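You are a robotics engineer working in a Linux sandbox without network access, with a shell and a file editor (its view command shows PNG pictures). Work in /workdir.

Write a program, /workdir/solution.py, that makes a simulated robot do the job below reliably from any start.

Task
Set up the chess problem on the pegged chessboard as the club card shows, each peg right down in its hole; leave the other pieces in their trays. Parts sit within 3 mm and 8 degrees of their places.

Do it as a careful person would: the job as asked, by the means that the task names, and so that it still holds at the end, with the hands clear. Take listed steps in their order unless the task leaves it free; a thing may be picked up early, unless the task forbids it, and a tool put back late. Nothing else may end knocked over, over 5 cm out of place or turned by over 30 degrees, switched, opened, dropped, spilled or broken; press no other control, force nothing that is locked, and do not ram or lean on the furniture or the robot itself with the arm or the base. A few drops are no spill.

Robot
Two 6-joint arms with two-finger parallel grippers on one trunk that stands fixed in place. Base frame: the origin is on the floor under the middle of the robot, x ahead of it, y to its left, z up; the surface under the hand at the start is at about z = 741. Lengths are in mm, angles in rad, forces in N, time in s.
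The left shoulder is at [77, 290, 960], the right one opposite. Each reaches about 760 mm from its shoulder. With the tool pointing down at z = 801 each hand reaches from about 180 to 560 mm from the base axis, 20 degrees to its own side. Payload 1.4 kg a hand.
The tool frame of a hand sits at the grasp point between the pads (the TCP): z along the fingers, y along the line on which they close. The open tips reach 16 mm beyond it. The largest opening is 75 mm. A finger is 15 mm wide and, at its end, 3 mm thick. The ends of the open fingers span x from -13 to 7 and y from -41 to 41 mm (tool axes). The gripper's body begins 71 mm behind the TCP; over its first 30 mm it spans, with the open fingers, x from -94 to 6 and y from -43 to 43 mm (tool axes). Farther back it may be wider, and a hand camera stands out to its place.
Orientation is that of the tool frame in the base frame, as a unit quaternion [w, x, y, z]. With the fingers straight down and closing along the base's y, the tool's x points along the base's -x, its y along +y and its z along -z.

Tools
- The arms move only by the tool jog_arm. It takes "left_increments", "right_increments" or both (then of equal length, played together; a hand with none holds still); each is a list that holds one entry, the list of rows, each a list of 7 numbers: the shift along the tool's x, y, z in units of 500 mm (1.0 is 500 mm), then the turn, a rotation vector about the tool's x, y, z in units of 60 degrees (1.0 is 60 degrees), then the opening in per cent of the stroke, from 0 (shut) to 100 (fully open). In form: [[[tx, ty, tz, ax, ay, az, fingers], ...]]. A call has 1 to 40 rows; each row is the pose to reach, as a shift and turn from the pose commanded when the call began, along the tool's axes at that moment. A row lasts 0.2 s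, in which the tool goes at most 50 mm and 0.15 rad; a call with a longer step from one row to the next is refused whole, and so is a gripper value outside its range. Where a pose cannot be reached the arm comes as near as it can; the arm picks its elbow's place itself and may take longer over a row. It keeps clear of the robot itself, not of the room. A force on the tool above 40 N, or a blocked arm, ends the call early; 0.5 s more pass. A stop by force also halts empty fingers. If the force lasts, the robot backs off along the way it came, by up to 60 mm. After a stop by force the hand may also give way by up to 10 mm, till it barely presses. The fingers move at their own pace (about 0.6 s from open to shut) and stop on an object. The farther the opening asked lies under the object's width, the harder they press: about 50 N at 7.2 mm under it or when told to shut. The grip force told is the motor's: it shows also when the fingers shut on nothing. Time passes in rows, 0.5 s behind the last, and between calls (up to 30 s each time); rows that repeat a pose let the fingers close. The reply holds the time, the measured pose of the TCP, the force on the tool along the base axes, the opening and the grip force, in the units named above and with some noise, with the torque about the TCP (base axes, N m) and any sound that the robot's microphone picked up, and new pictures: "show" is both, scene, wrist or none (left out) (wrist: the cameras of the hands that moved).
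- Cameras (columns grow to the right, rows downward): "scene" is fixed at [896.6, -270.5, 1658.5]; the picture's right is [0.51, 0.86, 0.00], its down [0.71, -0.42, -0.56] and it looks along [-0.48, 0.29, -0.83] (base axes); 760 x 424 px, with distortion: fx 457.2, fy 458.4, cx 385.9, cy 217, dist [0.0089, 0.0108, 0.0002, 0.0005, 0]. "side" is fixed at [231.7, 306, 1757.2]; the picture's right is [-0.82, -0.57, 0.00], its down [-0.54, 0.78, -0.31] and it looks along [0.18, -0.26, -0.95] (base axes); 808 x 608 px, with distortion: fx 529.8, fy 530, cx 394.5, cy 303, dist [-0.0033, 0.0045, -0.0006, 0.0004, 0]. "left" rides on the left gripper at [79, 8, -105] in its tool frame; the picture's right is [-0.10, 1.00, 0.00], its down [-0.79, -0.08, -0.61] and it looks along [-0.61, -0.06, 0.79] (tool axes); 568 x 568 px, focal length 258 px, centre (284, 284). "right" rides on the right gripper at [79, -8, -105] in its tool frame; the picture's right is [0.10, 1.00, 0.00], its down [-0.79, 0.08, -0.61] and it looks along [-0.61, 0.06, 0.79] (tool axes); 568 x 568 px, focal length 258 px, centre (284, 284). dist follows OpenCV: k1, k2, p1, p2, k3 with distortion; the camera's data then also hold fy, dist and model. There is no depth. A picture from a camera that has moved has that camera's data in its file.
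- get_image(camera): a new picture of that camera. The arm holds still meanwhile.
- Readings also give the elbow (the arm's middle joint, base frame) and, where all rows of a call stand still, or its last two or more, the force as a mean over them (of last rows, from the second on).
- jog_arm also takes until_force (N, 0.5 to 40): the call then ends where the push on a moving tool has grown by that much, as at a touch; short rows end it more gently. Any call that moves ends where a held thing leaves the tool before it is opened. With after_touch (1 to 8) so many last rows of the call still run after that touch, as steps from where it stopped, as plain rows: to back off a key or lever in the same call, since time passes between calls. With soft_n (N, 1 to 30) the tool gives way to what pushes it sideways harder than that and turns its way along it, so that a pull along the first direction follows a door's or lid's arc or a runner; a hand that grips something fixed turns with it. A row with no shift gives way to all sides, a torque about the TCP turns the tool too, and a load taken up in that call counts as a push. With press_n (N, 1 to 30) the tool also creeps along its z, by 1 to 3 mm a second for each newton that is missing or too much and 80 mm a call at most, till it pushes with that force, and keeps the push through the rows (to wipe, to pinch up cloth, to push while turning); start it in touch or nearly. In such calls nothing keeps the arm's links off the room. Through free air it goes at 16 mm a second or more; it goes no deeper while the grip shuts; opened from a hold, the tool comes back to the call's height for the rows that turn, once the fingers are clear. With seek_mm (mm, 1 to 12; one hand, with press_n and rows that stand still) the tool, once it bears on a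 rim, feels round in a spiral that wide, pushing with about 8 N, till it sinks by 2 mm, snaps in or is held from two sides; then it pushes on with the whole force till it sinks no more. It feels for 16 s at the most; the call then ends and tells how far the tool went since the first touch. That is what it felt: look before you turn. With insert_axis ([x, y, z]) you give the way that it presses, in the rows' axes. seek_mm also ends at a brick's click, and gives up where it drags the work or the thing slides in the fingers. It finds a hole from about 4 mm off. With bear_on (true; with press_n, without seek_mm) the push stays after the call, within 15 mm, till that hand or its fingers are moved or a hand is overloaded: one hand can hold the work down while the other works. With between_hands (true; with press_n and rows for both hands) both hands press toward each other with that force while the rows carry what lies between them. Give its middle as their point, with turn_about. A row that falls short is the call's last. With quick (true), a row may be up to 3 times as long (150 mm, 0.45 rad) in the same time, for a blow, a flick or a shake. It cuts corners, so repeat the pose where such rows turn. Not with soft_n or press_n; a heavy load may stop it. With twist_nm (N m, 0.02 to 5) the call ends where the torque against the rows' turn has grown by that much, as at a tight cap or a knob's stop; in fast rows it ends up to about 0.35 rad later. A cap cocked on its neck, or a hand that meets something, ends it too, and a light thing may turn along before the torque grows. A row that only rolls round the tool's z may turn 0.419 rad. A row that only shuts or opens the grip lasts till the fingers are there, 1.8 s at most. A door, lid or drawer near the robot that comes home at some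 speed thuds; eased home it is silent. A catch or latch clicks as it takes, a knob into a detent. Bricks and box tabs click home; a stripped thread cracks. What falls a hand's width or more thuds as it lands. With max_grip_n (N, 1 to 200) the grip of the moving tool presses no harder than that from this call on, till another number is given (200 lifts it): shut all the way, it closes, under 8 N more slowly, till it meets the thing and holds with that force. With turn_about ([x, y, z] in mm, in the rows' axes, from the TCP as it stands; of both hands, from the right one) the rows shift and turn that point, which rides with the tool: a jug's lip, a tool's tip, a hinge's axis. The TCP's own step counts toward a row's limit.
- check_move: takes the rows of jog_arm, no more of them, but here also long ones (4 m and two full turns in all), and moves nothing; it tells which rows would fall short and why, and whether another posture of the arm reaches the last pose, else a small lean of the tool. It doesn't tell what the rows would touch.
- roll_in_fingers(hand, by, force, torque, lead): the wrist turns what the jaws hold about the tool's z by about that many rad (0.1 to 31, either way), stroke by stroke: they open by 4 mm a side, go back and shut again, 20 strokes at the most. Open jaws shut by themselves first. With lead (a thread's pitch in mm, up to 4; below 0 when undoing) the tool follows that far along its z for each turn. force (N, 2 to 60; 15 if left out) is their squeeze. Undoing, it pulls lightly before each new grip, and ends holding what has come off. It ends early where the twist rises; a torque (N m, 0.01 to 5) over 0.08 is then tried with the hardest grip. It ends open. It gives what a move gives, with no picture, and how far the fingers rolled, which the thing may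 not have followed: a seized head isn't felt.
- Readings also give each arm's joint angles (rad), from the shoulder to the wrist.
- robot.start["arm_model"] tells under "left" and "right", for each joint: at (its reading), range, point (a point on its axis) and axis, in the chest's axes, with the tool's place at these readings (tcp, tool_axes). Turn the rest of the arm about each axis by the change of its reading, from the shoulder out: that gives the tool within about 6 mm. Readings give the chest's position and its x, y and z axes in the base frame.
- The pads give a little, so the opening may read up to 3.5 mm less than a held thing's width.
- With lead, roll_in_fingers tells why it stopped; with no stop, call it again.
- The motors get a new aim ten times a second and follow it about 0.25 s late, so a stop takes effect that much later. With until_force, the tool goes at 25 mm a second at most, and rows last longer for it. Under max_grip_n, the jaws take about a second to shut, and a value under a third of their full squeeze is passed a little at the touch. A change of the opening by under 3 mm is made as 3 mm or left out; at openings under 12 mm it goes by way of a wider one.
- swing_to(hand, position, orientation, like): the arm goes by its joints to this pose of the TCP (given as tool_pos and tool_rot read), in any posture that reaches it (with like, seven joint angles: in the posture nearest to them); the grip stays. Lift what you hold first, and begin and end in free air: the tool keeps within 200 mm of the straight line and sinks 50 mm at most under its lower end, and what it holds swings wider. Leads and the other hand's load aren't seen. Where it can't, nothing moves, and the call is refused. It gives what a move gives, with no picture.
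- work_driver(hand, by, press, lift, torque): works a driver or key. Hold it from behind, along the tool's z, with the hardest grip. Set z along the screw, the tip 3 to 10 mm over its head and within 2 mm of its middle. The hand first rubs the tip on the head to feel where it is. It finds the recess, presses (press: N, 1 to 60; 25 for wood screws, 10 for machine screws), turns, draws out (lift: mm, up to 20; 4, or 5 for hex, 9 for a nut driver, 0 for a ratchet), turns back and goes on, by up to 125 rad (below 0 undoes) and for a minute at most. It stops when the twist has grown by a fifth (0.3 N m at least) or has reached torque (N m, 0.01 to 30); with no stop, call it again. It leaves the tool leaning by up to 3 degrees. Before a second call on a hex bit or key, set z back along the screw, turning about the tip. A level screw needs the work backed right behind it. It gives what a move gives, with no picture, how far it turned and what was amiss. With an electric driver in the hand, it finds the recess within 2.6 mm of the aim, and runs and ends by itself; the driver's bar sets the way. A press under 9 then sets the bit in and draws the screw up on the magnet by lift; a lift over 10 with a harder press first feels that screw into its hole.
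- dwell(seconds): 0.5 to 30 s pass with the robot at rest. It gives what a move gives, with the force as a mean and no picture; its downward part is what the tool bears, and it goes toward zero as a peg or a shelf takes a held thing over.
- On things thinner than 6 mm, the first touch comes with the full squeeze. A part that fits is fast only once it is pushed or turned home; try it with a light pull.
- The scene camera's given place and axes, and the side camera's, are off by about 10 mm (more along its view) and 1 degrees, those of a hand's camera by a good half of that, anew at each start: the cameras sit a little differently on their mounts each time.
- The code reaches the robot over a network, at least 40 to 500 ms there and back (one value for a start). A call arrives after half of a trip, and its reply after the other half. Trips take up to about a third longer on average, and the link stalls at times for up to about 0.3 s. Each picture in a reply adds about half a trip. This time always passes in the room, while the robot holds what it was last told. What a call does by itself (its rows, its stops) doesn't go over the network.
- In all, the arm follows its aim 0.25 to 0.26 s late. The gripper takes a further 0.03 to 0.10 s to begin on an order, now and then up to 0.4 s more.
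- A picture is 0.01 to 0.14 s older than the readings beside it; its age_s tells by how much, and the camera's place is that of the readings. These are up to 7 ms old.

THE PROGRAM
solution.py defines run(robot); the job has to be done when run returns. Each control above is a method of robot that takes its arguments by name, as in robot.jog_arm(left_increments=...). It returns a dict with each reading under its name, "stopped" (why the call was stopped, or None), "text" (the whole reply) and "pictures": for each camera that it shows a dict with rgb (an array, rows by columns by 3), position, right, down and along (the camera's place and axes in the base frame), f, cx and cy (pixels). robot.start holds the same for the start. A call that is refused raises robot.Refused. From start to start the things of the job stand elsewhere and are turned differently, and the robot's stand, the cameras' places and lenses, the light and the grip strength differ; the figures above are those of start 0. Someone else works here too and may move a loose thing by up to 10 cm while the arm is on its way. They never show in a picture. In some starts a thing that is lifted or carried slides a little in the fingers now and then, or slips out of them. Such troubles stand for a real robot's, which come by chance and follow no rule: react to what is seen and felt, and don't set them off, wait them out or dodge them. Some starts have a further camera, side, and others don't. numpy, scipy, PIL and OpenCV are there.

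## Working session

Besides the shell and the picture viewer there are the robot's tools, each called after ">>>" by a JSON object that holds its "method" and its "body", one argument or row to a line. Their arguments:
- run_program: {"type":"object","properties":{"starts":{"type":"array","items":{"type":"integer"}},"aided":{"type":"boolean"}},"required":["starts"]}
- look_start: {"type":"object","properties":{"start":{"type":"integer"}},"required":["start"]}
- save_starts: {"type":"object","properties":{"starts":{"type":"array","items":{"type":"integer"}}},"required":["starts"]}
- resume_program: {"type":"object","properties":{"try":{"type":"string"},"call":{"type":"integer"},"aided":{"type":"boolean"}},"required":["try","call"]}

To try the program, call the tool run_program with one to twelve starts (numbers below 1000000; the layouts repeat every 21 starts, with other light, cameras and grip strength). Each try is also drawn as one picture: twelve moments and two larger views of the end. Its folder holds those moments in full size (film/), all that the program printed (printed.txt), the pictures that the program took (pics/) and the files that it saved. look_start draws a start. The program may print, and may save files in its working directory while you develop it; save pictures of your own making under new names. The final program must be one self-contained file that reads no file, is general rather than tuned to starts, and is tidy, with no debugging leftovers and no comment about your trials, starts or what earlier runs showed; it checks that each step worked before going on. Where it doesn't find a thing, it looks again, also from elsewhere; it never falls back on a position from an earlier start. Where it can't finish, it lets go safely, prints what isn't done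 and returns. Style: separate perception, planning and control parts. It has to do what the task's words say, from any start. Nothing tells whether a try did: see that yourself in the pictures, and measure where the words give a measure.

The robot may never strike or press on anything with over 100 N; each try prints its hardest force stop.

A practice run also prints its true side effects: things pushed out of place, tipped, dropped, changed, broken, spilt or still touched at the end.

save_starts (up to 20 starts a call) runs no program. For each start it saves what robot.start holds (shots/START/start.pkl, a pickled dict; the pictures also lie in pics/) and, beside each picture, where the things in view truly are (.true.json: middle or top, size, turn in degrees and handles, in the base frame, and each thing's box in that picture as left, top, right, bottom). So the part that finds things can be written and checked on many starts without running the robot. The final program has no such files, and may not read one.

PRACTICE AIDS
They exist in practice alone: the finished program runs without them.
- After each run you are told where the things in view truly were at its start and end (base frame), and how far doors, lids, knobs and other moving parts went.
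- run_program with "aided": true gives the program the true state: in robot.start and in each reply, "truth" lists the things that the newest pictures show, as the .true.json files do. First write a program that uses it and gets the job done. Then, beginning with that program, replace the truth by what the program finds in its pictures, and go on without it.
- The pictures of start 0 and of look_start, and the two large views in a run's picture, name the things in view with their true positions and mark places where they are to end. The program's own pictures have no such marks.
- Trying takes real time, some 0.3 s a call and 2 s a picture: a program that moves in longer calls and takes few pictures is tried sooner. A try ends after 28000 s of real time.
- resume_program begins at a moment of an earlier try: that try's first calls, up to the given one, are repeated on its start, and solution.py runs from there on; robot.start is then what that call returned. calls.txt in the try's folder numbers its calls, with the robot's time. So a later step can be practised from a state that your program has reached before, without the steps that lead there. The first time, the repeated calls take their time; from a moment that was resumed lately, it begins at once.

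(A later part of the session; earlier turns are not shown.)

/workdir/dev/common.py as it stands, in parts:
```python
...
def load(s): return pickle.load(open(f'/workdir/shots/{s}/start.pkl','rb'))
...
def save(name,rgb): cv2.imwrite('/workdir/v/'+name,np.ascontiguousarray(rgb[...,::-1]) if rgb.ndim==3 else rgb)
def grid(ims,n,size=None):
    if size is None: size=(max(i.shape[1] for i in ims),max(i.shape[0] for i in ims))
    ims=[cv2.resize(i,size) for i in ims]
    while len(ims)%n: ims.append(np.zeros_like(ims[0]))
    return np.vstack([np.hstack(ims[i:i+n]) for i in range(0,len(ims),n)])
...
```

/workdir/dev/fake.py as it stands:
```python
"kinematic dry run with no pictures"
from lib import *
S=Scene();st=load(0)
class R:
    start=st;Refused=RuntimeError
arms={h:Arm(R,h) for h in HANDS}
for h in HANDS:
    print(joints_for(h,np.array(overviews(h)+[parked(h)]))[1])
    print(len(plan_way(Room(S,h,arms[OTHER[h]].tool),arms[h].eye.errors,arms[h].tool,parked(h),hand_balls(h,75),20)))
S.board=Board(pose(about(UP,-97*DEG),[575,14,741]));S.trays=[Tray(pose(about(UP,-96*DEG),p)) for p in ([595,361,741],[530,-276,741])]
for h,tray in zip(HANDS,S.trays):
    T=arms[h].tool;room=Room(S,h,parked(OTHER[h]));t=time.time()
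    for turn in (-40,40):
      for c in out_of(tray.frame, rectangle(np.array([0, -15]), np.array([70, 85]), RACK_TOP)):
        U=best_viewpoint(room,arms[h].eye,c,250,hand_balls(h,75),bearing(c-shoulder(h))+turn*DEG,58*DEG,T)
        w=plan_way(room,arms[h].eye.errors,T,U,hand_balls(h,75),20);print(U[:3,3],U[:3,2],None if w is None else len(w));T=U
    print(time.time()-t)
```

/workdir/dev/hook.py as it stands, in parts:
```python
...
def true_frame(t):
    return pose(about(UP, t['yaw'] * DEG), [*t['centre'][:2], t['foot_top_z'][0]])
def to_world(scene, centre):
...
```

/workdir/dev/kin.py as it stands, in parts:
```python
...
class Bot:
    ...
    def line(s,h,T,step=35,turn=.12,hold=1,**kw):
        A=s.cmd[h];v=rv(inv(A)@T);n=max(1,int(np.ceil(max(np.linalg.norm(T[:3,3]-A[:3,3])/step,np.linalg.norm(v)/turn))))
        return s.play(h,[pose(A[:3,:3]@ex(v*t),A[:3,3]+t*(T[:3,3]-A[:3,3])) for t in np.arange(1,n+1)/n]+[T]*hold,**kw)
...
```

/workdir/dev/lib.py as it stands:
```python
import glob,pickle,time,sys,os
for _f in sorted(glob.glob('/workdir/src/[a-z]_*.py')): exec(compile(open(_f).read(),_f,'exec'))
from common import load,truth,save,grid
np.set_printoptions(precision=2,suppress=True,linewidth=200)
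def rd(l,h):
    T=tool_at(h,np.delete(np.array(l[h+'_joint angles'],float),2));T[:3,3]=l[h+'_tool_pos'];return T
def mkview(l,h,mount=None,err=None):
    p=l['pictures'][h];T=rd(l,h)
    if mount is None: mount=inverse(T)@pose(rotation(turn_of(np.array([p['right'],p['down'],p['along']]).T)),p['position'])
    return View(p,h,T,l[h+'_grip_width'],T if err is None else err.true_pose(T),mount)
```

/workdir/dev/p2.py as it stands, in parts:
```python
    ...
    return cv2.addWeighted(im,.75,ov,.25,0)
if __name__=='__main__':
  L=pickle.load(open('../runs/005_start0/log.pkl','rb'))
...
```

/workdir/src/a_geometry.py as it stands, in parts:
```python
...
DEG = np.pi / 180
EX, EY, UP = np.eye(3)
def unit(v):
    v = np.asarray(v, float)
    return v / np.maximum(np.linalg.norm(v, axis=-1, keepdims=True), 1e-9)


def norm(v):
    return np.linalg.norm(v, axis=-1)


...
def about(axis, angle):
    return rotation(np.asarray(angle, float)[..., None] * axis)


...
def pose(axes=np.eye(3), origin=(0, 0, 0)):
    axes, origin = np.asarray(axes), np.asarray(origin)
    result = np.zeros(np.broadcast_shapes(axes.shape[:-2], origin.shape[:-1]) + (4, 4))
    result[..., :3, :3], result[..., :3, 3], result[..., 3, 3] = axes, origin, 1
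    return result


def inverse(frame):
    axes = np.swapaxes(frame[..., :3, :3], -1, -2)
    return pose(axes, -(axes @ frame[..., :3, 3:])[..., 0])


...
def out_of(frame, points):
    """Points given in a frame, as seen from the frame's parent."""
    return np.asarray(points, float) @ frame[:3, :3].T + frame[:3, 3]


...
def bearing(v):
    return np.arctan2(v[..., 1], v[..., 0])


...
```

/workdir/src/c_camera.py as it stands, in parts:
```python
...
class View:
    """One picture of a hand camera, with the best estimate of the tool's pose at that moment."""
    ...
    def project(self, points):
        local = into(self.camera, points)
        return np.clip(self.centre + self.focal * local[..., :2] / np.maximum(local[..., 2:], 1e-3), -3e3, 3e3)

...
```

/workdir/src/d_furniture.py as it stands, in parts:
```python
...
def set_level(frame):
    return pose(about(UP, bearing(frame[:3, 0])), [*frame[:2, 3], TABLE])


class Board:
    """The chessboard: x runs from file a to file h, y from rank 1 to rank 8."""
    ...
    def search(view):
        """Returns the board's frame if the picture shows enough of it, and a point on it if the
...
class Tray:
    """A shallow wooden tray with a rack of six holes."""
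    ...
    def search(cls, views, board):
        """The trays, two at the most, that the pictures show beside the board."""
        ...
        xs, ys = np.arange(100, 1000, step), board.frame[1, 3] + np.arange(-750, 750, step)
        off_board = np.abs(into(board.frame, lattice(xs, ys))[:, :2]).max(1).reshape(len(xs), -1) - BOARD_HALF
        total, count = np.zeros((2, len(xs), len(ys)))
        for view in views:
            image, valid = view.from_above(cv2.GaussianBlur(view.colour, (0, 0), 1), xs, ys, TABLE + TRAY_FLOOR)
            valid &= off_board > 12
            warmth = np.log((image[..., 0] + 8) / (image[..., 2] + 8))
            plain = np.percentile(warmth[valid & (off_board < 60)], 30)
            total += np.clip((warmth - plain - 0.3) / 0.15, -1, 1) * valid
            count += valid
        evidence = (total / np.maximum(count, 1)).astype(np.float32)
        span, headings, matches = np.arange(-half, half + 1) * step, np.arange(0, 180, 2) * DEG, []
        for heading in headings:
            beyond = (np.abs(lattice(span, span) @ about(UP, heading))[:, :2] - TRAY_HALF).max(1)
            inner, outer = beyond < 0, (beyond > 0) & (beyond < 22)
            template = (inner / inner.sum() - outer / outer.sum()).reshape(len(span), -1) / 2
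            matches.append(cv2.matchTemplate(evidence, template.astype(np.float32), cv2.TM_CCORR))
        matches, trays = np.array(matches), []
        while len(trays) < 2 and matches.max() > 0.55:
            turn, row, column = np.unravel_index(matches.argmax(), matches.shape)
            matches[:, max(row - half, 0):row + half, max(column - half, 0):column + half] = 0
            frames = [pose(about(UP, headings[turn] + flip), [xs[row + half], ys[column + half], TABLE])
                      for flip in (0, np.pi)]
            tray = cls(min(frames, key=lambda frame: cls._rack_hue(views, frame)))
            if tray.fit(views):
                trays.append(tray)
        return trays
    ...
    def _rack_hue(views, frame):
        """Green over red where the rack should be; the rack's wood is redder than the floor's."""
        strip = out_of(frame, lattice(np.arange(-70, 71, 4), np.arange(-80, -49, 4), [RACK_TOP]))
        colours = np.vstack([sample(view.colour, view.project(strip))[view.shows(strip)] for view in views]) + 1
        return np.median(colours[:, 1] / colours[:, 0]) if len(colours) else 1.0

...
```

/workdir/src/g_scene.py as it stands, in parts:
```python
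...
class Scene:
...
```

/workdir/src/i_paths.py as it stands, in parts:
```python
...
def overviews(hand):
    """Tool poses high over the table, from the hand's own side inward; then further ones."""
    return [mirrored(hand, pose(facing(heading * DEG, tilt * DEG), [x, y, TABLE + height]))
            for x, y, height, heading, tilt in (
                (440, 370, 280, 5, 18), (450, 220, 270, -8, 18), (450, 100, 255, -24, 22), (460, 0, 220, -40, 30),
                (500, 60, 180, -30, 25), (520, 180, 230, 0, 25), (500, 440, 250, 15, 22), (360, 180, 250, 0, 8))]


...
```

>>> {"method": "run_program", "body": {
  "starts": [0,2,5,7,9,12,13,19],
  "aided": true
}}

```text
start 0: the program ran to its end; ended at 137 s after 79 calls; force stops 0; side effects: none; picture: runs/007_start0/film.png
truly, at the start (base frame, mm): pegged chessboard middle [575.0, 14.0, 752.0], turned -97.0 degrees; white pegged king middle [462.0, 329.0, 755.0], turned 175.0 degrees; white pegged pawn middle [475.0, 387.0, 766.0], turned 138.0 degrees; white pegged knight middle [650.0, 414.0, 754.0], turned 12.0 degrees; white pegged queen middle [588.0, 237.0, 758.0], turned 168.0 degrees; black pegged pawn middle [417.0, -161.0, 766.0], turned -15.0 degrees; black pegged rook middle [460.0, -329.0, 771.0], turned -96.0 degrees; black pegged king middle [469.0, -370.0, 755.0], turned 86.0 degrees; black pegged pawn middle [479.0, -165.0, 766.0], turned 38.0 degrees; black pegged queen middle [466.0, -269.0, 778.0], turned -96.0 degrees; black chessmen tray middle [530.0, -276.0, 750.0], turned -96.0 degrees; black pegged knight middle [529.0, -336.0, 773.0], turned -96.0 degrees; white chessmen tray middle [595.0, 361.0, 750.0], turned -96.0 degrees; white pegged rook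 middle [536.0, 427.0, 771.0], turned -96.0 degrees
truly, at the end (base frame, mm): pegged chessboard middle [575.0, 14.0, 752.0], turned -97.0 degrees; white pegged king middle [462.0, 329.0, 755.0], turned 175.0 degrees; white pegged pawn middle [475.0, 387.0, 766.0], turned 138.0 degrees; white pegged knight middle [650.0, 414.0, 754.0], turned 12.0 degrees; white pegged queen middle [588.0, 237.0, 758.0], turned 168.0 degrees; black pegged pawn middle [417.0, -161.0, 766.0], turned -15.0 degrees; black pegged rook middle [460.0, -329.0, 771.0], turned -96.0 degrees; black pegged king middle [469.0, -370.0, 755.0], turned 86.0 degrees; black pegged pawn middle [479.0, -165.0, 766.0], turned 38.0 degrees; black pegged queen middle [466.0, -269.0, 778.0], turned -96.0 degrees; chess club card middle [839.0, 7.0, 874.0], turned -94.0 degrees; black chessmen tray middle [530.0, -276.0, 750.0], turned -96.0 degrees; black pegged knight middle [529.0, -336.0, 773.0], turned -96.0 degrees; white chessmen tray middle [595.0, 361.0, 750.0], turned -96.0 degrees; sandwich press switch middle [395.0, -673.0, 929.0], turned to -7.0 degrees (shut -7.0, open 7.0); blue patch plug middle [804.0, 329.0, 752.0], turned 174.0 degrees
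truly, parts that move: sandwich press switch turns from -7 (shut) to 7 (open) degrees: -7 at the start, -7 to -7 on the way, -7 at the end
[ 2.2 -0.2  0.   0.   0.   0.5] [-2.6  0.4  0.   0.   0.   0.6] 8 8 Traceback (most recent call last):
  File "solution.py", line 1192, in run
    print(robot.last['time'],_time.process_time()-t0,[k for k in robot.last])
          ~~~~~~~~~~^^^^^^^^
KeyError: 'time'

start 2: the program ran to its end; ended at 25 s after 18 calls; force stops 0; side effects: none; picture: runs/007_start2/film.png
truly, at the start (base frame, mm): pegged chessboard middle [521.0, 187.0, 761.0], turned -84.0 degrees; white pegged king middle [449.0, 652.0, 764.0], turned -178.0 degrees; white pegged pawn middle [388.0, 486.0, 774.0], turned 88.0 degrees; white pegged knight middle [502.0, 419.0, 768.0], turned -146.0 degrees; white pegged queen middle [599.0, 501.0, 764.0], turned 53.0 degrees; black pegged pawn middle [440.0, -62.0, 774.0], turned -83.0 degrees; black pegged rook middle [434.0, -13.0, 766.0], turned -126.0 degrees; black pegged king middle [542.0, -225.0, 763.0], turned -96.0 degrees; black pegged pawn middle [607.0, -73.0, 774.0], turned -28.0 degrees; white pegged rook middle [431.0, 571.0, 780.0], turned -85.0 degrees; black pegged queen middle [496.0, -126.0, 787.0], turned -85.0 degrees; white chessmen tray middle [502.0, 517.0, 758.0], turned -85.0 degrees; white pegged bishop middle [501.0, 577.0, 783.0], turned -85.0 degrees; black pegged knight middle [572.0, -179.0, 781.0], turned -85.0 degrees; black chessmen tray middle [561.0, -120.0, 758.0], turned -85.0 degrees; sandwich press plate middle [624.0, -639.0, 1003.0], turned to -0.0 degrees (shut 0.0, open 100.0)
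truly, at the end (base frame, mm): pegged chessboard middle [521.0, 187.0, 761.0], turned -84.0 degrees; white pegged king middle [449.0, 652.0, 764.0], turned -178.0 degrees; white pegged pawn middle [388.0, 486.0, 774.0], turned 88.0 degrees; white pegged knight middle [502.0, 419.0, 768.0], turned -146.0 degrees; white pegged queen middle [599.0, 501.0, 764.0], turned 53.0 degrees; black pegged pawn middle [440.0, -62.0, 774.0], turned -83.0 degrees; black pegged rook middle [434.0, -13.0, 766.0], turned -126.0 degrees; black pegged king middle [542.0, -225.0, 763.0], turned -96.0 degrees; black pegged pawn middle [607.0, -73.0, 774.0], turned -28.0 degrees; black pegged queen middle [496.0, -126.0, 787.0], turned -85.0 degrees; black chessmen tray middle [561.0, -120.0, 758.0], turned -85.0 degrees; black pegged knight middle [572.0, -179.0, 781.0], turned -85.0 degrees; white pegged rook middle [431.0, 571.0, 780.0], turned -85.0 degrees; white chessmen tray middle [502.0, 517.0, 758.0], turned -85.0 degrees; white pegged bishop middle [501.0, 577.0, 783.0], turned -85.0 degrees; white patch plug middle [770.0, -83.0, 760.0], turned 7.0 degrees
truly, parts that move: sandwich press plate turns from 0 (shut) to 100 (open) degrees: -0 at the start, -0 to -0 on the way, -0 at the end; sandwich press switch turns from -7 (shut) to 7 (open) degrees: -7 at the start, -7 to -7 on the way, -7 at the end
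Traceback (most recent call last):
  File "solution.py", line 1179, in run
    TAG[0]='over';c.find_furniture();flush_views();S=c.scene
                  ~~~~~~~~~~~~~~~~^^
  File "solution.py", line 1118, in find_furniture
    raise Setback("a tray isn't found")
<run_path>.Setback: a tray isn't found

start 5: the program ran to its end; ended at 67 s after 46 calls; force stops 0; side effects: none; picture: runs/007_start5/film.png
truly, at the start (base frame, mm): pegged chessboard middle [567.0, 154.0, 743.0], turned 173.0 degrees; white pegged king middle [456.0, 514.0, 748.0], turned 118.0 degrees; white pegged pawn middle [487.0, 460.0, 757.0], turned 69.0 degrees; white pegged knight middle [638.0, 532.0, 751.0], turned -112.0 degrees; white pegged queen middle [668.0, 445.0, 746.0], turned 170.0 degrees; black pegged pawn middle [442.0, -250.0, 757.0], turned 124.0 degrees; black pegged rook middle [468.0, -99.0, 746.0], turned 177.0 degrees; black pegged king middle [632.0, -170.0, 745.0], turned -38.0 degrees; black pegged pawn middle [562.0, -282.0, 757.0], turned 91.0 degrees; empty can middle [-8.0, -514.0, 950.0], turned 178.0 degrees; white pegged rook middle [531.0, 530.0, 762.0], turned -92.0 degrees; black pegged queen middle [508.0, -170.0, 769.0], turned -92.0 degrees; black pegged knight middle [576.0, -232.0, 764.0], turned -92.0 degrees; white pegged bishop middle [601.0, 527.0, 766.0], turned -92.0 degrees; white chessmen tray middle [594.0, 468.0, 741.0], turned -92.0 degrees; empty can middle [-93.0, -511.0, 950.0], turned 178.0 degrees
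truly, at the end (base frame, mm): pegged chessboard middle [567.0, 154.0, 743.0], turned 173.0 degrees; white pegged king middle [456.0, 514.0, 748.0], turned 118.0 degrees; white pegged pawn middle [487.0, 460.0, 757.0], turned 69.0 degrees; white pegged knight middle [638.0, 532.0, 751.0], turned -112.0 degrees; white pegged queen middle [668.0, 445.0, 746.0], turned 170.0 degrees; black pegged pawn middle [442.0, -250.0, 757.0], turned 124.0 degrees; black pegged rook middle [468.0, -99.0, 746.0], turned 177.0 degrees; black pegged king middle [632.0, -170.0, 745.0], turned -38.0 degrees; black pegged pawn middle [562.0, -282.0, 757.0], turned 91.0 degrees; black pegged knight middle [576.0, -232.0, 764.0], turned -92.0 degrees; black pegged queen middle [508.0, -170.0, 769.0], turned -92.0 degrees; black chessmen tray middle [573.0, -172.0, 741.0], turned -92.0 degrees; white patch plug middle [794.0, -162.0, 743.0], turned 1.0 degrees; white patch lead middle [810.0, -292.0, 739.0]; white patch plug middle [825.0, -161.0, 743.0], turned 1.0 degrees; right lead tray middle [852.0, -265.0, 738.0], turned 1.0 degrees
truly, parts that move: sandwich press switch turns from -7 (shut) to 7 (open) degrees: -7 at the start, -7 to -7 on the way, -7 at the end; sandwich press plate turns from 0 (shut) to 100 (open) degrees: -0 at the start, -0 to -0 on the way, -0 at the end
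[-0.4  0.1  0.   0.   0.  -0. ] [1.7 0.5 0.  0.  0.  0.1] 8 Traceback (most recent call last):
  File "solution.py", line 1191, in run
    c.travel(h,pose(facing(-SIDE[h]*10*DEG,58*DEG),[b[0]+15,b[1]+SIDE[h]*25,TABLE+265]));c.look(h,b)
    ~~~~~~~~^^^^^^^^^^^^^^^^^^^^^^^^^^^^^^^^^^^^^^^^^^^^^^^^^^^^^^^^^^^^^^^^^^^^^^^^^^^^
  File "solution.py", line 1071, in travel
    raise Setback(f"there is no free way for the {hand} arm")
<run_path>.Setback: there is no free way for the right arm

start 7: the program ran to its end; ended at 163 s after 87 calls; force stops 0; side effects: none; picture: runs/007_start7/film.png
truly, at the start (base frame, mm): pegged chessboard middle [572.0, 12.0, 754.0], turned -84.0 degrees; white pegged king middle [422.0, 384.0, 757.0], turned -127.0 degrees; white pegged pawn middle [428.0, 297.0, 756.0], turned 104.0 degrees; white pegged knight middle [519.0, 218.0, 759.0], turned -164.0 degrees; white pegged queen middle [630.0, 328.0, 757.0], turned -88.0 degrees; black pegged pawn middle [469.0, -231.0, 767.0], turned -69.0 degrees; black pegged rook middle [477.0, -418.0, 759.0], turned -102.0 degrees; black pegged king middle [691.0, -198.0, 756.0], turned -122.0 degrees; black pegged pawn middle [548.0, -421.0, 767.0], turned 69.0 degrees; black pegged queen middle [538.0, -304.0, 780.0], turned -86.0 degrees; black chessmen tray middle [602.0, -299.0, 751.0], turned -86.0 degrees; black pegged knight middle [612.0, -359.0, 774.0], turned -86.0 degrees; white pegged rook middle [486.0, 394.0, 773.0], turned -86.0 degrees
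truly, at the end (base frame, mm): pegged chessboard middle [572.0, 12.0, 754.0], turned -84.0 degrees; white pegged king middle [422.0, 384.0, 757.0], turned -127.0 degrees; white pegged pawn middle [428.0, 297.0, 756.0], turned 104.0 degrees; white pegged knight middle [519.0, 218.0, 759.0], turned -164.0 degrees; white pegged queen middle [630.0, 328.0, 757.0], turned -88.0 degrees; black pegged pawn middle [469.0, -231.0, 767.0], turned -69.0 degrees; black pegged rook middle [477.0, -418.0, 759.0], turned -102.0 degrees; black pegged king middle [691.0, -198.0, 756.0], turned -122.0 degrees; black pegged pawn middle [548.0, -421.0, 767.0], turned 69.0 degrees; black pegged queen middle [538.0, -304.0, 780.0], turned -86.0 degrees; chess club card middle [858.0, 54.0, 876.0], turned -85.0 degrees; black chessmen tray middle [602.0, -299.0, 751.0], turned -86.0 degrees; black pegged knight middle [612.0, -359.0, 774.0], turned -86.0 degrees; white chessmen tray middle [555.0, 339.0, 751.0], turned -86.0 degrees; blue patch plug middle [756.0, 329.0, 753.0], turned -175.0 degrees; white pegged bishop middle [555.0, 399.0, 776.0], turned -86.0 degrees
truly, parts that move: sandwich press switch turns from -7 (shut) to 7 (open) degrees: -7 at the start, -7 to -7 on the way, -7 at the end
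[-1.6 -1.6  0.   0.   0.  -0.2] [ 1.8 -0.4  0.   0.   0.  -0. ] 8 7 Traceback (most recent call last):
  File "solution.py", line 1192, in run
    print(robot.last['time'],_time.process_time()-t0,[k for k in robot.last])
          ~~~~~~~~~~^^^^^^^^
KeyError: 'time'

start 9: the program ran to its end; ended at 68 s after 46 calls; force stops 0; side effects: none; picture: runs/007_start9/film.png
truly, at the start (base frame, mm): pegged chessboard middle [565.0, 155.0, 757.0], turned -86.0 degrees; white pegged king middle [467.0, 460.0, 787.0], turned -86.0 degrees; white pegged pawn middle [407.0, 380.0, 759.0], turned -132.0 degrees; white pegged knight middle [549.0, 601.0, 761.0], turned 4.0 degrees; white pegged queen middle [478.0, 354.0, 760.0], turned -75.0 degrees; black pegged pawn middle [451.0, -88.0, 770.0], turned -47.0 degrees; black pegged rook middle [445.0, -300.0, 760.0], turned -9.0 degrees; black pegged king middle [648.0, -150.0, 759.0], turned 134.0 degrees; black pegged pawn middle [619.0, -100.0, 770.0], turned -26.0 degrees; sandwich press switch middle [507.0, -604.0, 934.0], turned to -7.0 degrees (shut -7.0, open 7.0); empty can middle [30.0, -587.0, 963.0], turned -176.0 degrees; white chessmen tray middle [532.0, 464.0, 754.0], turned -86.0 degrees; white pegged rook middle [463.0, 520.0, 776.0], turned -86.0 degrees; black pegged queen middle [510.0, -194.0, 783.0], turned -86.0 degrees; white pegged bishop middle [533.0, 524.0, 779.0], turned -86.0 degrees; empty can middle [-55.0, -592.0, 963.0], turned -176.0 degrees
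truly, at the end (base frame, mm): pegged chessboard middle [565.0, 155.0, 757.0], turned -86.0 degrees; white pegged king middle [467.0, 460.0, 787.0], turned -86.0 degrees; white pegged pawn middle [407.0, 380.0, 759.0], turned -132.0 degrees; white pegged knight middle [549.0, 601.0, 761.0], turned 4.0 degrees; white pegged queen middle [478.0, 354.0, 760.0], turned -75.0 degrees; black pegged pawn middle [451.0, -88.0, 770.0], turned -47.0 degrees; black pegged rook middle [445.0, -300.0, 760.0], turned -9.0 degrees; black pegged king middle [648.0, -150.0, 759.0], turned 134.0 degrees; black pegged pawn middle [619.0, -100.0, 770.0], turned -26.0 degrees; black pegged knight middle [584.0, -250.0, 777.0], turned -86.0 degrees; black chessmen tray middle [575.0, -190.0, 754.0], turned -86.0 degrees; black pegged queen middle [526.0, -172.0, 772.0], turned -37.0 degrees; white patch plug middle [806.0, -155.0, 756.0], turned 3.0 degrees; white patch lead middle [827.0, -285.0, 753.0]; white patch plug middle [837.0, -154.0, 756.0], turned 3.0 degrees; right lead tray middle [868.0, -256.0, 751.0], turned 3.0 degrees
truly, parts that move: sandwich press switch turns from -7 (shut) to 7 (open) degrees: -7 at the start, -7 to -7 on the way, -7 at the end
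[ 1.1 -0.   0.   0.   0.  -0. ] [-1.3  0.2  0.   0.   0.   0. ] 8 Traceback (most recent call last):
  File "solution.py", line 1191, in run
    c.travel(h,pose(facing(-SIDE[h]*10*DEG,58*DEG),[b[0]+15,b[1]+SIDE[h]*25,TABLE+265]));c.look(h,b)
    ~~~~~~~~^^^^^^^^^^^^^^^^^^^^^^^^^^^^^^^^^^^^^^^^^^^^^^^^^^^^^^^^^^^^^^^^^^^^^^^^^^^^
  File "solution.py", line 1071, in travel
    raise Setback(f"there is no free way for the {hand} arm")
<run_path>.Setback: there is no free way for the right arm

start 12: the program ran to its end; ended at 86 s after 50 calls; force stops 0; side effects: none; picture: runs/007_start12/film.png
truly, at the start (base frame, mm): pegged chessboard middle [561.0, 154.0, 760.0], turned -79.0 degrees; white pegged king middle [441.0, 609.0, 763.0], turned -165.0 degrees; white pegged pawn middle [407.0, 480.0, 762.0], turned 96.0 degrees; white pegged knight middle [612.0, 417.0, 762.0], turned -133.0 degrees; white pegged queen middle [605.0, 507.0, 763.0], turned 101.0 degrees; black pegged pawn middle [488.0, -65.0, 774.0], turned -5.0 degrees; black pegged rook middle [554.0, -284.0, 766.0], turned 176.0 degrees; black pegged king middle [701.0, -191.0, 762.0], turned 148.0 degrees; black pegged pawn middle [586.0, -335.0, 757.0], turned 28.0 degrees; white pegged rook middle [464.0, 532.0, 779.0], turned -83.0 degrees; sandwich press switch middle [566.0, -572.0, 937.0], turned to -7.0 degrees (shut -7.0, open 7.0); empty can middle [4.0, -590.0, 967.0], turned -173.0 degrees; white pegged bishop middle [534.0, 541.0, 783.0], turned -83.0 degrees; white chessmen tray middle [536.0, 481.0, 758.0], turned -83.0 degrees; black pegged queen middle [547.0, -163.0, 786.0], turned -83.0 degrees; cookery book middle [259.0, -625.0, 616.0], turned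 -173.0 degrees
truly, at the end (base frame, mm): pegged chessboard middle [561.0, 154.0, 760.0], turned -79.0 degrees; white pegged king middle [441.0, 609.0, 763.0], turned -165.0 degrees; white pegged pawn middle [407.0, 480.0, 762.0], turned 96.0 degrees; white pegged knight middle [612.0, 417.0, 762.0], turned -133.0 degrees; white pegged queen middle [605.0, 507.0, 763.0], turned 101.0 degrees; black pegged pawn middle [488.0, -65.0, 774.0], turned -5.0 degrees; black pegged rook middle [554.0, -284.0, 766.0], turned 176.0 degrees; black pegged king middle [701.0, -191.0, 762.0], turned 148.0 degrees; black pegged pawn middle [586.0, -335.0, 757.0], turned 28.0 degrees; black pegged knight middle [624.0, -214.0, 781.0], turned -83.0 degrees; black pegged queen middle [547.0, -163.0, 786.0], turned -83.0 degrees; black chessmen tray middle [612.0, -155.0, 758.0], turned -83.0 degrees; white patch lead middle [859.0, -218.0, 756.0]; white patch plug middle [831.0, -90.0, 760.0], turned 6.0 degrees; white patch plug middle [862.0, -87.0, 760.0], turned 5.0 degrees; right lead tray middle [898.0, -188.0, 755.0], turned 5.0 degrees
truly, parts that move: sandwich press switch turns from -7 (shut) to 7 (open) degrees: -7 at the start, -7 to -7 on the way, -7 at the end
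[-0.6 -0.6  0.   0.   0.  -0.3] [ 0.4 -0.3  0.   0.   0.  -0.2] 8 Traceback (most recent call last):
  File "solution.py", line 1191, in run
    c.travel(h,pose(facing(-SIDE[h]*10*DEG,58*DEG),[b[0]+15,b[1]+SIDE[h]*25,TABLE+265]));c.look(h,b)
    ~~~~~~~~^^^^^^^^^^^^^^^^^^^^^^^^^^^^^^^^^^^^^^^^^^^^^^^^^^^^^^^^^^^^^^^^^^^^^^^^^^^^
  File "solution.py", line 1071, in travel
    raise Setback(f"there is no free way for the {hand} arm")
<run_path>.Setback: there is no free way for the right arm

start 13: the program ran to its end; ended at 158 s after 87 calls; force stops 0; side effects: none; picture: runs/007_start13/film.png
truly, at the start (base frame, mm): pegged chessboard middle [563.0, -57.0, 745.0], turned -102.0 degrees; white pegged king middle [465.0, 182.0, 747.0], turned -133.0 degrees; white pegged pawn middle [471.0, 270.0, 747.0], turned 70.0 degrees; white pegged knight middle [558.0, 140.0, 746.0], turned -72.0 degrees; white pegged queen middle [694.0, 179.0, 748.0], turned -25.0 degrees; black pegged pawn middle [447.0, -500.0, 758.0], turned -23.0 degrees; black pegged rook middle [409.0, -477.0, 750.0], turned -74.0 degrees; black pegged king middle [630.0, -448.0, 747.0], turned 21.0 degrees; black pegged pawn middle [539.0, -507.0, 758.0], turned 137.0 degrees; black pegged queen middle [486.0, -385.0, 771.0], turned -94.0 degrees; white pegged rook middle [538.0, 313.0, 764.0], turned -94.0 degrees; black chessmen tray middle [551.0, -390.0, 742.0], turned -94.0 degrees; black player clock key middle [171.0, 701.0, 780.0], slid to -0.0 (shut 0.0, open 3.0); black pegged knight middle [552.0, -450.0, 765.0], turned -94.0 degrees; clock reset key middle [116.0, 705.0, 777.0], slid to -0.0 (shut 0.0, open 3.0); white pegged bishop middle [608.0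, 308.0, 767.0], turned -94.0 degrees
truly, at the end (base frame, mm): pegged chessboard middle [563.0, -57.0, 745.0], turned -102.0 degrees; white pegged king middle [465.0, 182.0, 747.0], turned -133.0 degrees; white pegged pawn middle [471.0, 270.0, 747.0], turned 70.0 degrees; white pegged knight middle [558.0, 140.0, 746.0], turned -72.0 degrees; white pegged queen middle [694.0, 179.0, 748.0], turned -25.0 degrees; black pegged pawn middle [447.0, -500.0, 758.0], turned -23.0 degrees; black pegged rook middle [409.0, -477.0, 750.0], turned -74.0 degrees; black pegged king middle [630.0, -448.0, 747.0], turned 21.0 degrees; black pegged pawn middle [539.0, -507.0, 758.0], turned 137.0 degrees; black pegged queen middle [486.0, -385.0, 771.0], turned -94.0 degrees; chess club card middle [855.0, -95.0, 866.0], turned -94.0 degrees; black chessmen tray middle [551.0, -390.0, 742.0], turned -94.0 degrees; black pegged knight middle [552.0, -450.0, 765.0], turned -94.0 degrees; white chessmen tray middle [599.0, 248.0, 742.0], turned -94.0 degrees; white pegged bishop middle [608.0, 308.0, 767.0], turned -94.0 degrees; white pegged rook middle [538.0, 313.0, 764.0], turned -94.0 degrees
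truly, parts that move: black player clock key slides from 0 (shut) to 3 (open) mm: -0 at the start, -0 to -0 on the way, -0 at the end; clock reset key slides from 0 (shut) to 3 (open) mm: -0 at the start, -0 to -0 on the way, -0 at the end; sandwich press switch turns from -7 (shut) to 7 (open) degrees: -7 at the start, -7 to -7 on the way, -7 at the end
[2.9 0.4 0.  0.  0.  0.2] [-2.4  1.   0.   0.   0.   0.2] 8 8 Traceback (most recent call last):
  File "solution.py", line 1192, in run
    print(robot.last['time'],_time.process_time()-t0,[k for k in robot.last])
          ~~~~~~~~~~^^^^^^^^
KeyError: 'time'

start 19: the program ran to its end; ended at 93 s after 50 calls; force stops 0; side effects: none; picture: runs/007_start19/film.png
truly, at the start (base frame, mm): pegged chessboard middle [585.0, 133.0, 756.0], turned -94.0 degrees; white pegged king middle [468.0, 423.0, 758.0], turned -34.0 degrees; white pegged pawn middle [457.0, 475.0, 758.0], turned 106.0 degrees; white pegged knight middle [669.0, 493.0, 758.0], turned -19.0 degrees; white pegged queen middle [558.0, 341.0, 759.0], turned -73.0 degrees; black pegged pawn middle [494.0, -74.0, 770.0], turned -89.0 degrees; black pegged rook middle [426.0, -311.0, 763.0], turned -4.0 degrees; black pegged king middle [547.0, -293.0, 758.0], turned -103.0 degrees; black pegged pawn middle [535.0, -23.0, 753.0], turned 178.0 degrees; sandwich press switch middle [452.0, -596.0, 933.0], turned to -7.0 degrees (shut -7.0, open 7.0); empty can middle [-21.0, -529.0, 963.0], turned 178.0 degrees; black pegged queen middle [498.0, -189.0, 782.0], turned -92.0 degrees; black pegged knight middle [565.0, -252.0, 777.0], turned -92.0 degrees; white pegged rook middle [524.0, 511.0, 775.0], turned -92.0 degrees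; black chessmen tray middle [563.0, -191.0, 754.0], turned -92.0 degrees; sandwich press plate middle [557.0, -714.0, 998.0], turned to -0.0 degrees (shut 0.0, open 100.0)
truly, at the end (base frame, mm): pegged chessboard middle [585.0, 133.0, 756.0], turned -94.0 degrees; white pegged king middle [468.0, 423.0, 758.0], turned -34.0 degrees; white pegged pawn middle [457.0, 475.0, 758.0], turned 106.0 degrees; white pegged knight middle [669.0, 493.0, 758.0], turned -19.0 degrees; white pegged queen middle [558.0, 341.0, 759.0], turned -73.0 degrees; black pegged pawn middle [494.0, -74.0, 770.0], turned -89.0 degrees; black pegged rook middle [426.0, -311.0, 763.0], turned -4.0 degrees; black pegged king middle [547.0, -293.0, 758.0], turned -103.0 degrees; black pegged pawn middle [535.0, -23.0, 753.0], turned 178.0 degrees; black pegged knight middle [565.0, -252.0, 777.0], turned -92.0 degrees; black pegged queen middle [498.0, -189.0, 782.0], turned -92.0 degrees; black chessmen tray middle [563.0, -191.0, 754.0], turned -92.0 degrees; white patch plug middle [772.0, -190.0, 756.0], turned -2.0 degrees; white patch lead middle [783.0, -321.0, 752.0]; white patch plug middle [803.0, -191.0, 756.0], turned -2.0 degrees; right lead tray middle [826.0, -296.0, 751.0], turned -2.0 degrees
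truly, parts that move: sandwich press switch turns from -7 (shut) to 7 (open) degrees: -7 at the start, -7 to -7 on the way, -7 at the end; sandwich press plate turns from 0 (shut) to 100 (open) degrees: -0 at the start, -0 to -0 on the way, -0 at the end
[-2.6 -0.9  0.   0.   0.  -0.5] [ 1.3  0.1  0.   0.   0.  -0.4] 8 Traceback (most recent call last):
  File "solution.py", line 1191, in run
    c.travel(h,pose(facing(-SIDE[h]*10*DEG,58*DEG),[b[0]+15,b[1]+SIDE[h]*25,TABLE+265]));c.look(h,b)
    ~~~~~~~~^^^^^^^^^^^^^^^^^^^^^^^^^^^^^^^^^^^^^^^^^^^^^^^^^^^^^^^^^^^^^^^^^^^^^^^^^^^^
  File "solution.py", line 1071, in travel
    raise Setback(f"there is no free way for the {hand} arm")
<run_path>.Setback: there is no free way for the right arm
```

```bash
cd /workdir/dev && cat >> lib.py <<'E'
def records(run):
    out=[]
    with open(f'/workdir/runs/{run}/log.pk','rb') as f:
        while True:
            try: out.append(pickle.load(f))
            except (EOFError,pickle.UnpicklingError): return out
def views_of(R):
    V=[]
    for r in R:
        if r['kind']=='view':
            v=View(dict(rgb=r['rgb'],f=r['f'],cx=r['rgb'].shape[1]/2,cy=r['rgb'].shape[0]/2),r['hand'],r['reading'],r['opening'],r['tool'],r['mount'])
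            if 'centre' in r:v.centre=r['centre']
            v.tag=r['tag'];v.n=r['n'];v.located=r['located'];v.truth=r['truth'];V.append(v)
    return V
def scene_of(R):
    r=[r for r in R if r['kind']=='scene'][0];S=Scene();S.board=Board(r['board']);S.trays=sorted([Tray(f) for f in r['trays']],key=lambda t:t.frame[1,3]);return S
def true_frame(t): return pose(about(UP, t['yaw'] * DEG), [*t['centre'][:2], t['foot_top_z'][0]])
def furniture_truth(R):
    T={}
    for r in R:
        for t in (r.get('reply') or {}).get('truth') or []:
            if 'chessboard' in t['name'] or 'chessmen' in t['name']:T.setdefault(t['name'],t)
    return T
def to_world(scene,T,centre):
    names = [n for n in ('pegged chessboard', 'white chessmen tray', 'black chessmen tray') if n in T]
    n = min(names, key=lambda n: norm(np.subtract(T[n]['centre'], centre)))
    F = scene.board.frame if 'board' in n else scene.trays['white' in n].frame
    return out_of(F @ inverse(true_frame(T[n])), centre)
def gam(im,g=.7): return (255*(np.clip(im,0,255)/255)**g).astype('u1')
E
python - <<'E'
from lib import *
R=records('007_start2');V=views_of(R);print([(v.located,v.rgb.shape,v.focal) for v in V]);print([r for r in R if r['kind']=='call' and r['name']=='get_image'][0]['reply'].keys())
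save('a.png',grid([v.rgb[:int(.7*len(v.rgb))] for v in V],4,(400,280)))
for s in (0,5,7,9,12,13,19):
    V=views_of(records(f'007_start{s}'));print(s,V[0].rgb.shape,V[0].focal,V[-1].focal,''.join('.x'[not v.located] for v in V))
print(sorted(set((load(s)['pictures']['left']['rgb'].shape,load(s)['pictures']['left']['f'],load(s)['pictures']['left']['cx'],'dist' in load(s)['pictures']['left']) for s in range(40))))
E
```

```text
[(True, (568, 568, 3), 257.8), (True, (568, 568, 3), 257.8), (True, (568, 568, 3), 257.8), (False, (568, 568, 3), 257.8), (False, (568, 568, 3), 257.8), (False, (568, 568, 3), 257.8), (True, (568, 568, 3), 257.8), (True, (568, 568, 3), 257.8)]
dict_keys(['stopped', 'text', 'taken', 'truth'])
0 (568, 568, 3) 257.8 257.8 x...x...............x................x
5 (568, 568, 3) 257.8 257.8 ...xx.................
7 (568, 568, 3) 257.8 257.8 ....x.................x....x..............
9 (568, 568, 3) 257.8 257.8 ...xx.................
12 (568, 568, 3) 257.8 257.8 ...xxx..................
13 (568, 568, 3) 257.8 257.8 x........................................x
19 (568, 568, 3) 257.8 257.8 ...xx...................
[((568, 568, 3), 257.8, 284.0, False)]
```

View /workdir/v/a.png

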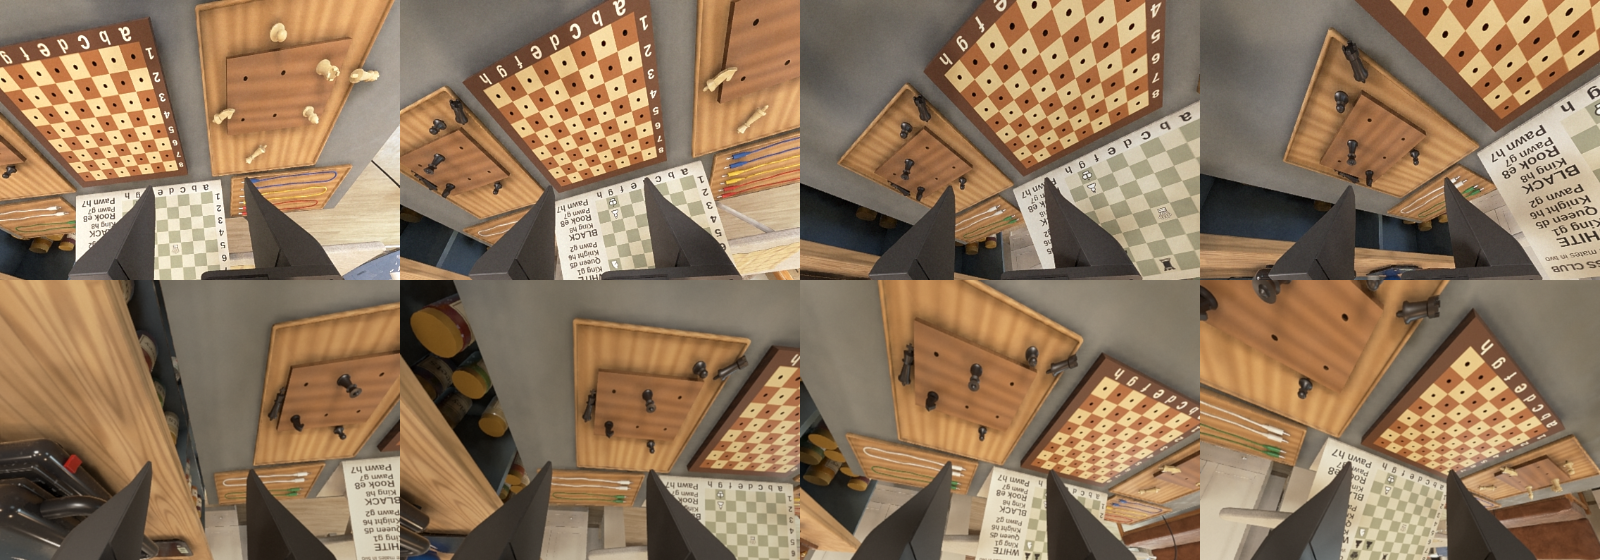

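```bash
cd /workdir/dev && python - <<'E'
from lib import *
R=records('007_start2');V=[v for v in views_of(R) if v.located]
b=Board(set_level(Board.search(V[1])[0]))
of=Tray.fit
def fit(s,views):
    print('rough',s.frame[:3,3],bearing(s.frame[:3,0])/DEG,[Tray._rack_hue(views,s.frame@pose(about(UP,a))) for a in (0,np.pi)]);r=of(s,views);print(r,s.frame[:3,3]);return r
Tray.fit=fit
om=cv2.matchTemplate;E=[]
def mt(e,t,m):
    if m==cv2.TM_CCORR:E.append(e)
    return om(e,t,m)
cv2.matchTemplate=mt
Tray.search(V,b);ims=[E[0]]
for s in (0,5,12):
    R=records(f'007_start{s}');V=[v for v in views_of(R)[:8] if v.located];Tray.search(V,scene_of(R).board);ims.append(E[-1])
save('a.png',grid([(127+127*e).astype('u1') for e in ims],2,(450,270)))
E
```

```text
rough [ 580.   -137.52  741.  ] -83.99999999999997 [np.float32(0.6860652), np.float32(0.7351923)]
True [ 579.38 -138.93  741.  ]
rough [600.   338.75 741.  ] -94.00000000000001 [np.float32(0.7248228), np.float32(0.76546526)]
True [596.01 336.31 741.  ]
rough [ 545.   -306.25  741.  ] -94.00000000000001 [np.float32(0.7068566), np.float32(0.74204683)]
True [ 542.62 -301.92  741.  ]
rough [ 570.   -183.44  741.  ] -94.00000000000001 [np.float32(0.71816754), np.float32(0.7532901)]
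True [ 569.48 -184.27  741.  ]
rough [625.   456.56 741.  ] -94.00000000000001 [np.float32(0.72804534), np.float32(0.7619239)]
True [621.76 454.48 741.  ]
rough [ 610.   -159.83  741.  ] -82.0 [np.float32(0.688764), np.float32(0.71558535)]
True [ 607.41 -158.81  741.  ]
rough [525.   475.17 741.  ] -82.0 [np.float32(0.6764193), np.float32(0.71079075)]
True [524.79 476.51 741.  ]
```

View /workdir/v/a.png

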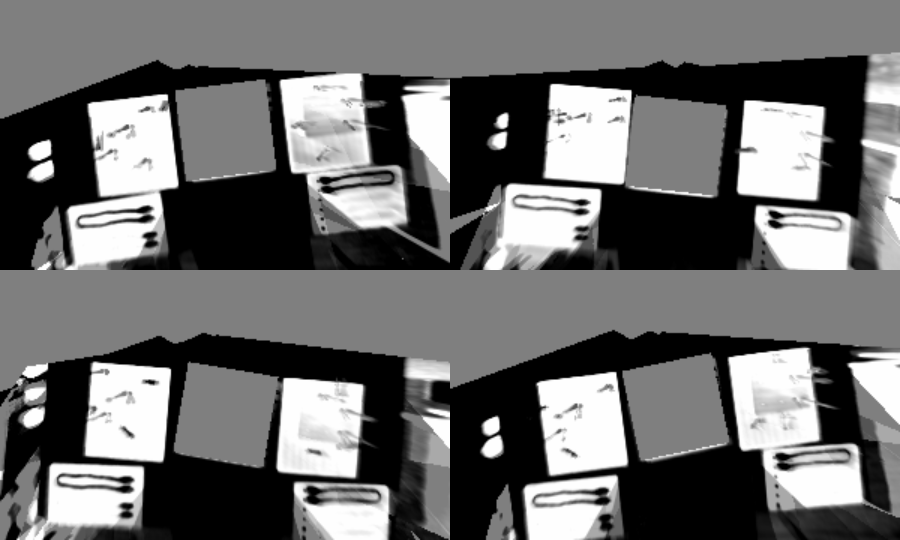

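```bash
cd /workdir && sed -i 's|np.clip((warmth - plain - 0.3) / 0.15, -1, 1)|np.clip((warmth - plain - 0.2) / 0.08, -1, 1)|; s|matches.max() > 0.55|matches.max() > 0.45|' src/d_furniture.py && sed -i 's|(440, 370, 280, 5, 18), (450, 220, 270, -8, 18), (450, 100, 255, -24, 22), (460, 0, 220, -40, 30),|(420, 310, 280, 10, 18), (425, 200, 280, -8, 18), (430, 100, 265, -22, 22), (450, 0, 230, -40, 30),|; s|(500, 440, 250, 15, 22)|(480, 300, 250, -20, 22)|' src/i_paths.py && cd dev && python fake.py | head -1 && cat > p3.py <<'E'
from lib import *
def rect(v,o,a,b,ra,rb,s=7,step=5,grid=True):
    u=np.arange(ra[0],ra[1],1/s);w=np.arange(rb[0],rb[1],1/s)
    X=o+u[None,:,None]*a+w[:,None,None]*b;im=cv2.remap(v.rgb,v.project(X).astype('f4'),None,cv2.INTER_CUBIC)
    im=gam(im*(230/np.percentile(im,99.5)),.8);ov=im.copy()
    if not grid:return im
    for x in range(int(np.ceil(ra[0]/step))*step,ra[1],step):
        cv2.line(ov,(int((x-ra[0])*s),0),(int((x-ra[0])*s),9999),(0,0,255),1)
        for i in (im,ov):cv2.putText(i,str(x),(int((x-ra[0])*s)+1,10),0,.33,(255,255,255))
    for x in range(int(np.ceil(rb[0]/step))*step,rb[1],step):
        cv2.line(ov,(0,int((x-rb[0])*s)),(9999,int((x-rb[0])*s)),(0,0,255),1)
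        for i in (im,ov):cv2.putText(i,str(x),(0,int((x-rb[0])*s)-1),0,.33,(255,255,255))
    return cv2.addWeighted(im,.8,ov,.2,0)
def tdir(t):
    y,k=np.radians([t['yaw'],t['tilt']]);return np.array([np.sin(y)*np.sin(k),-np.cos(y)*np.sin(k),np.cos(k)])
if __name__=='__main__':
    ims=[]
    for s in (0,7,13,5,12,19):
        R=records(f'007_start{s}');S=scene_of(R);F=furniture_truth(R);T=R[-1]['truth']
        for v in views_of(R):
            if v.tag in T and any(k in v.tag for k in sys.argv[1:]) and (T[v.tag]['tilt']>30 or s in (0,7,13)):
                t=T[v.tag];c=to_world(S,F,t['centre']);a=tdir(t);b=unit(np.cross(a,c-v.eye))
                ims.append(rect(v,c-a*t['size'][2]/2,a,b,(-8,58),(-17,17),6,grid=False))
    save('a.png',grid(ims[:32],4))
E
python p3.py knight pawn rook bishop
```

```text
[66.45 62.36 63.36 57.66 52.59 49.32 70.66 52.72 75.05]
```

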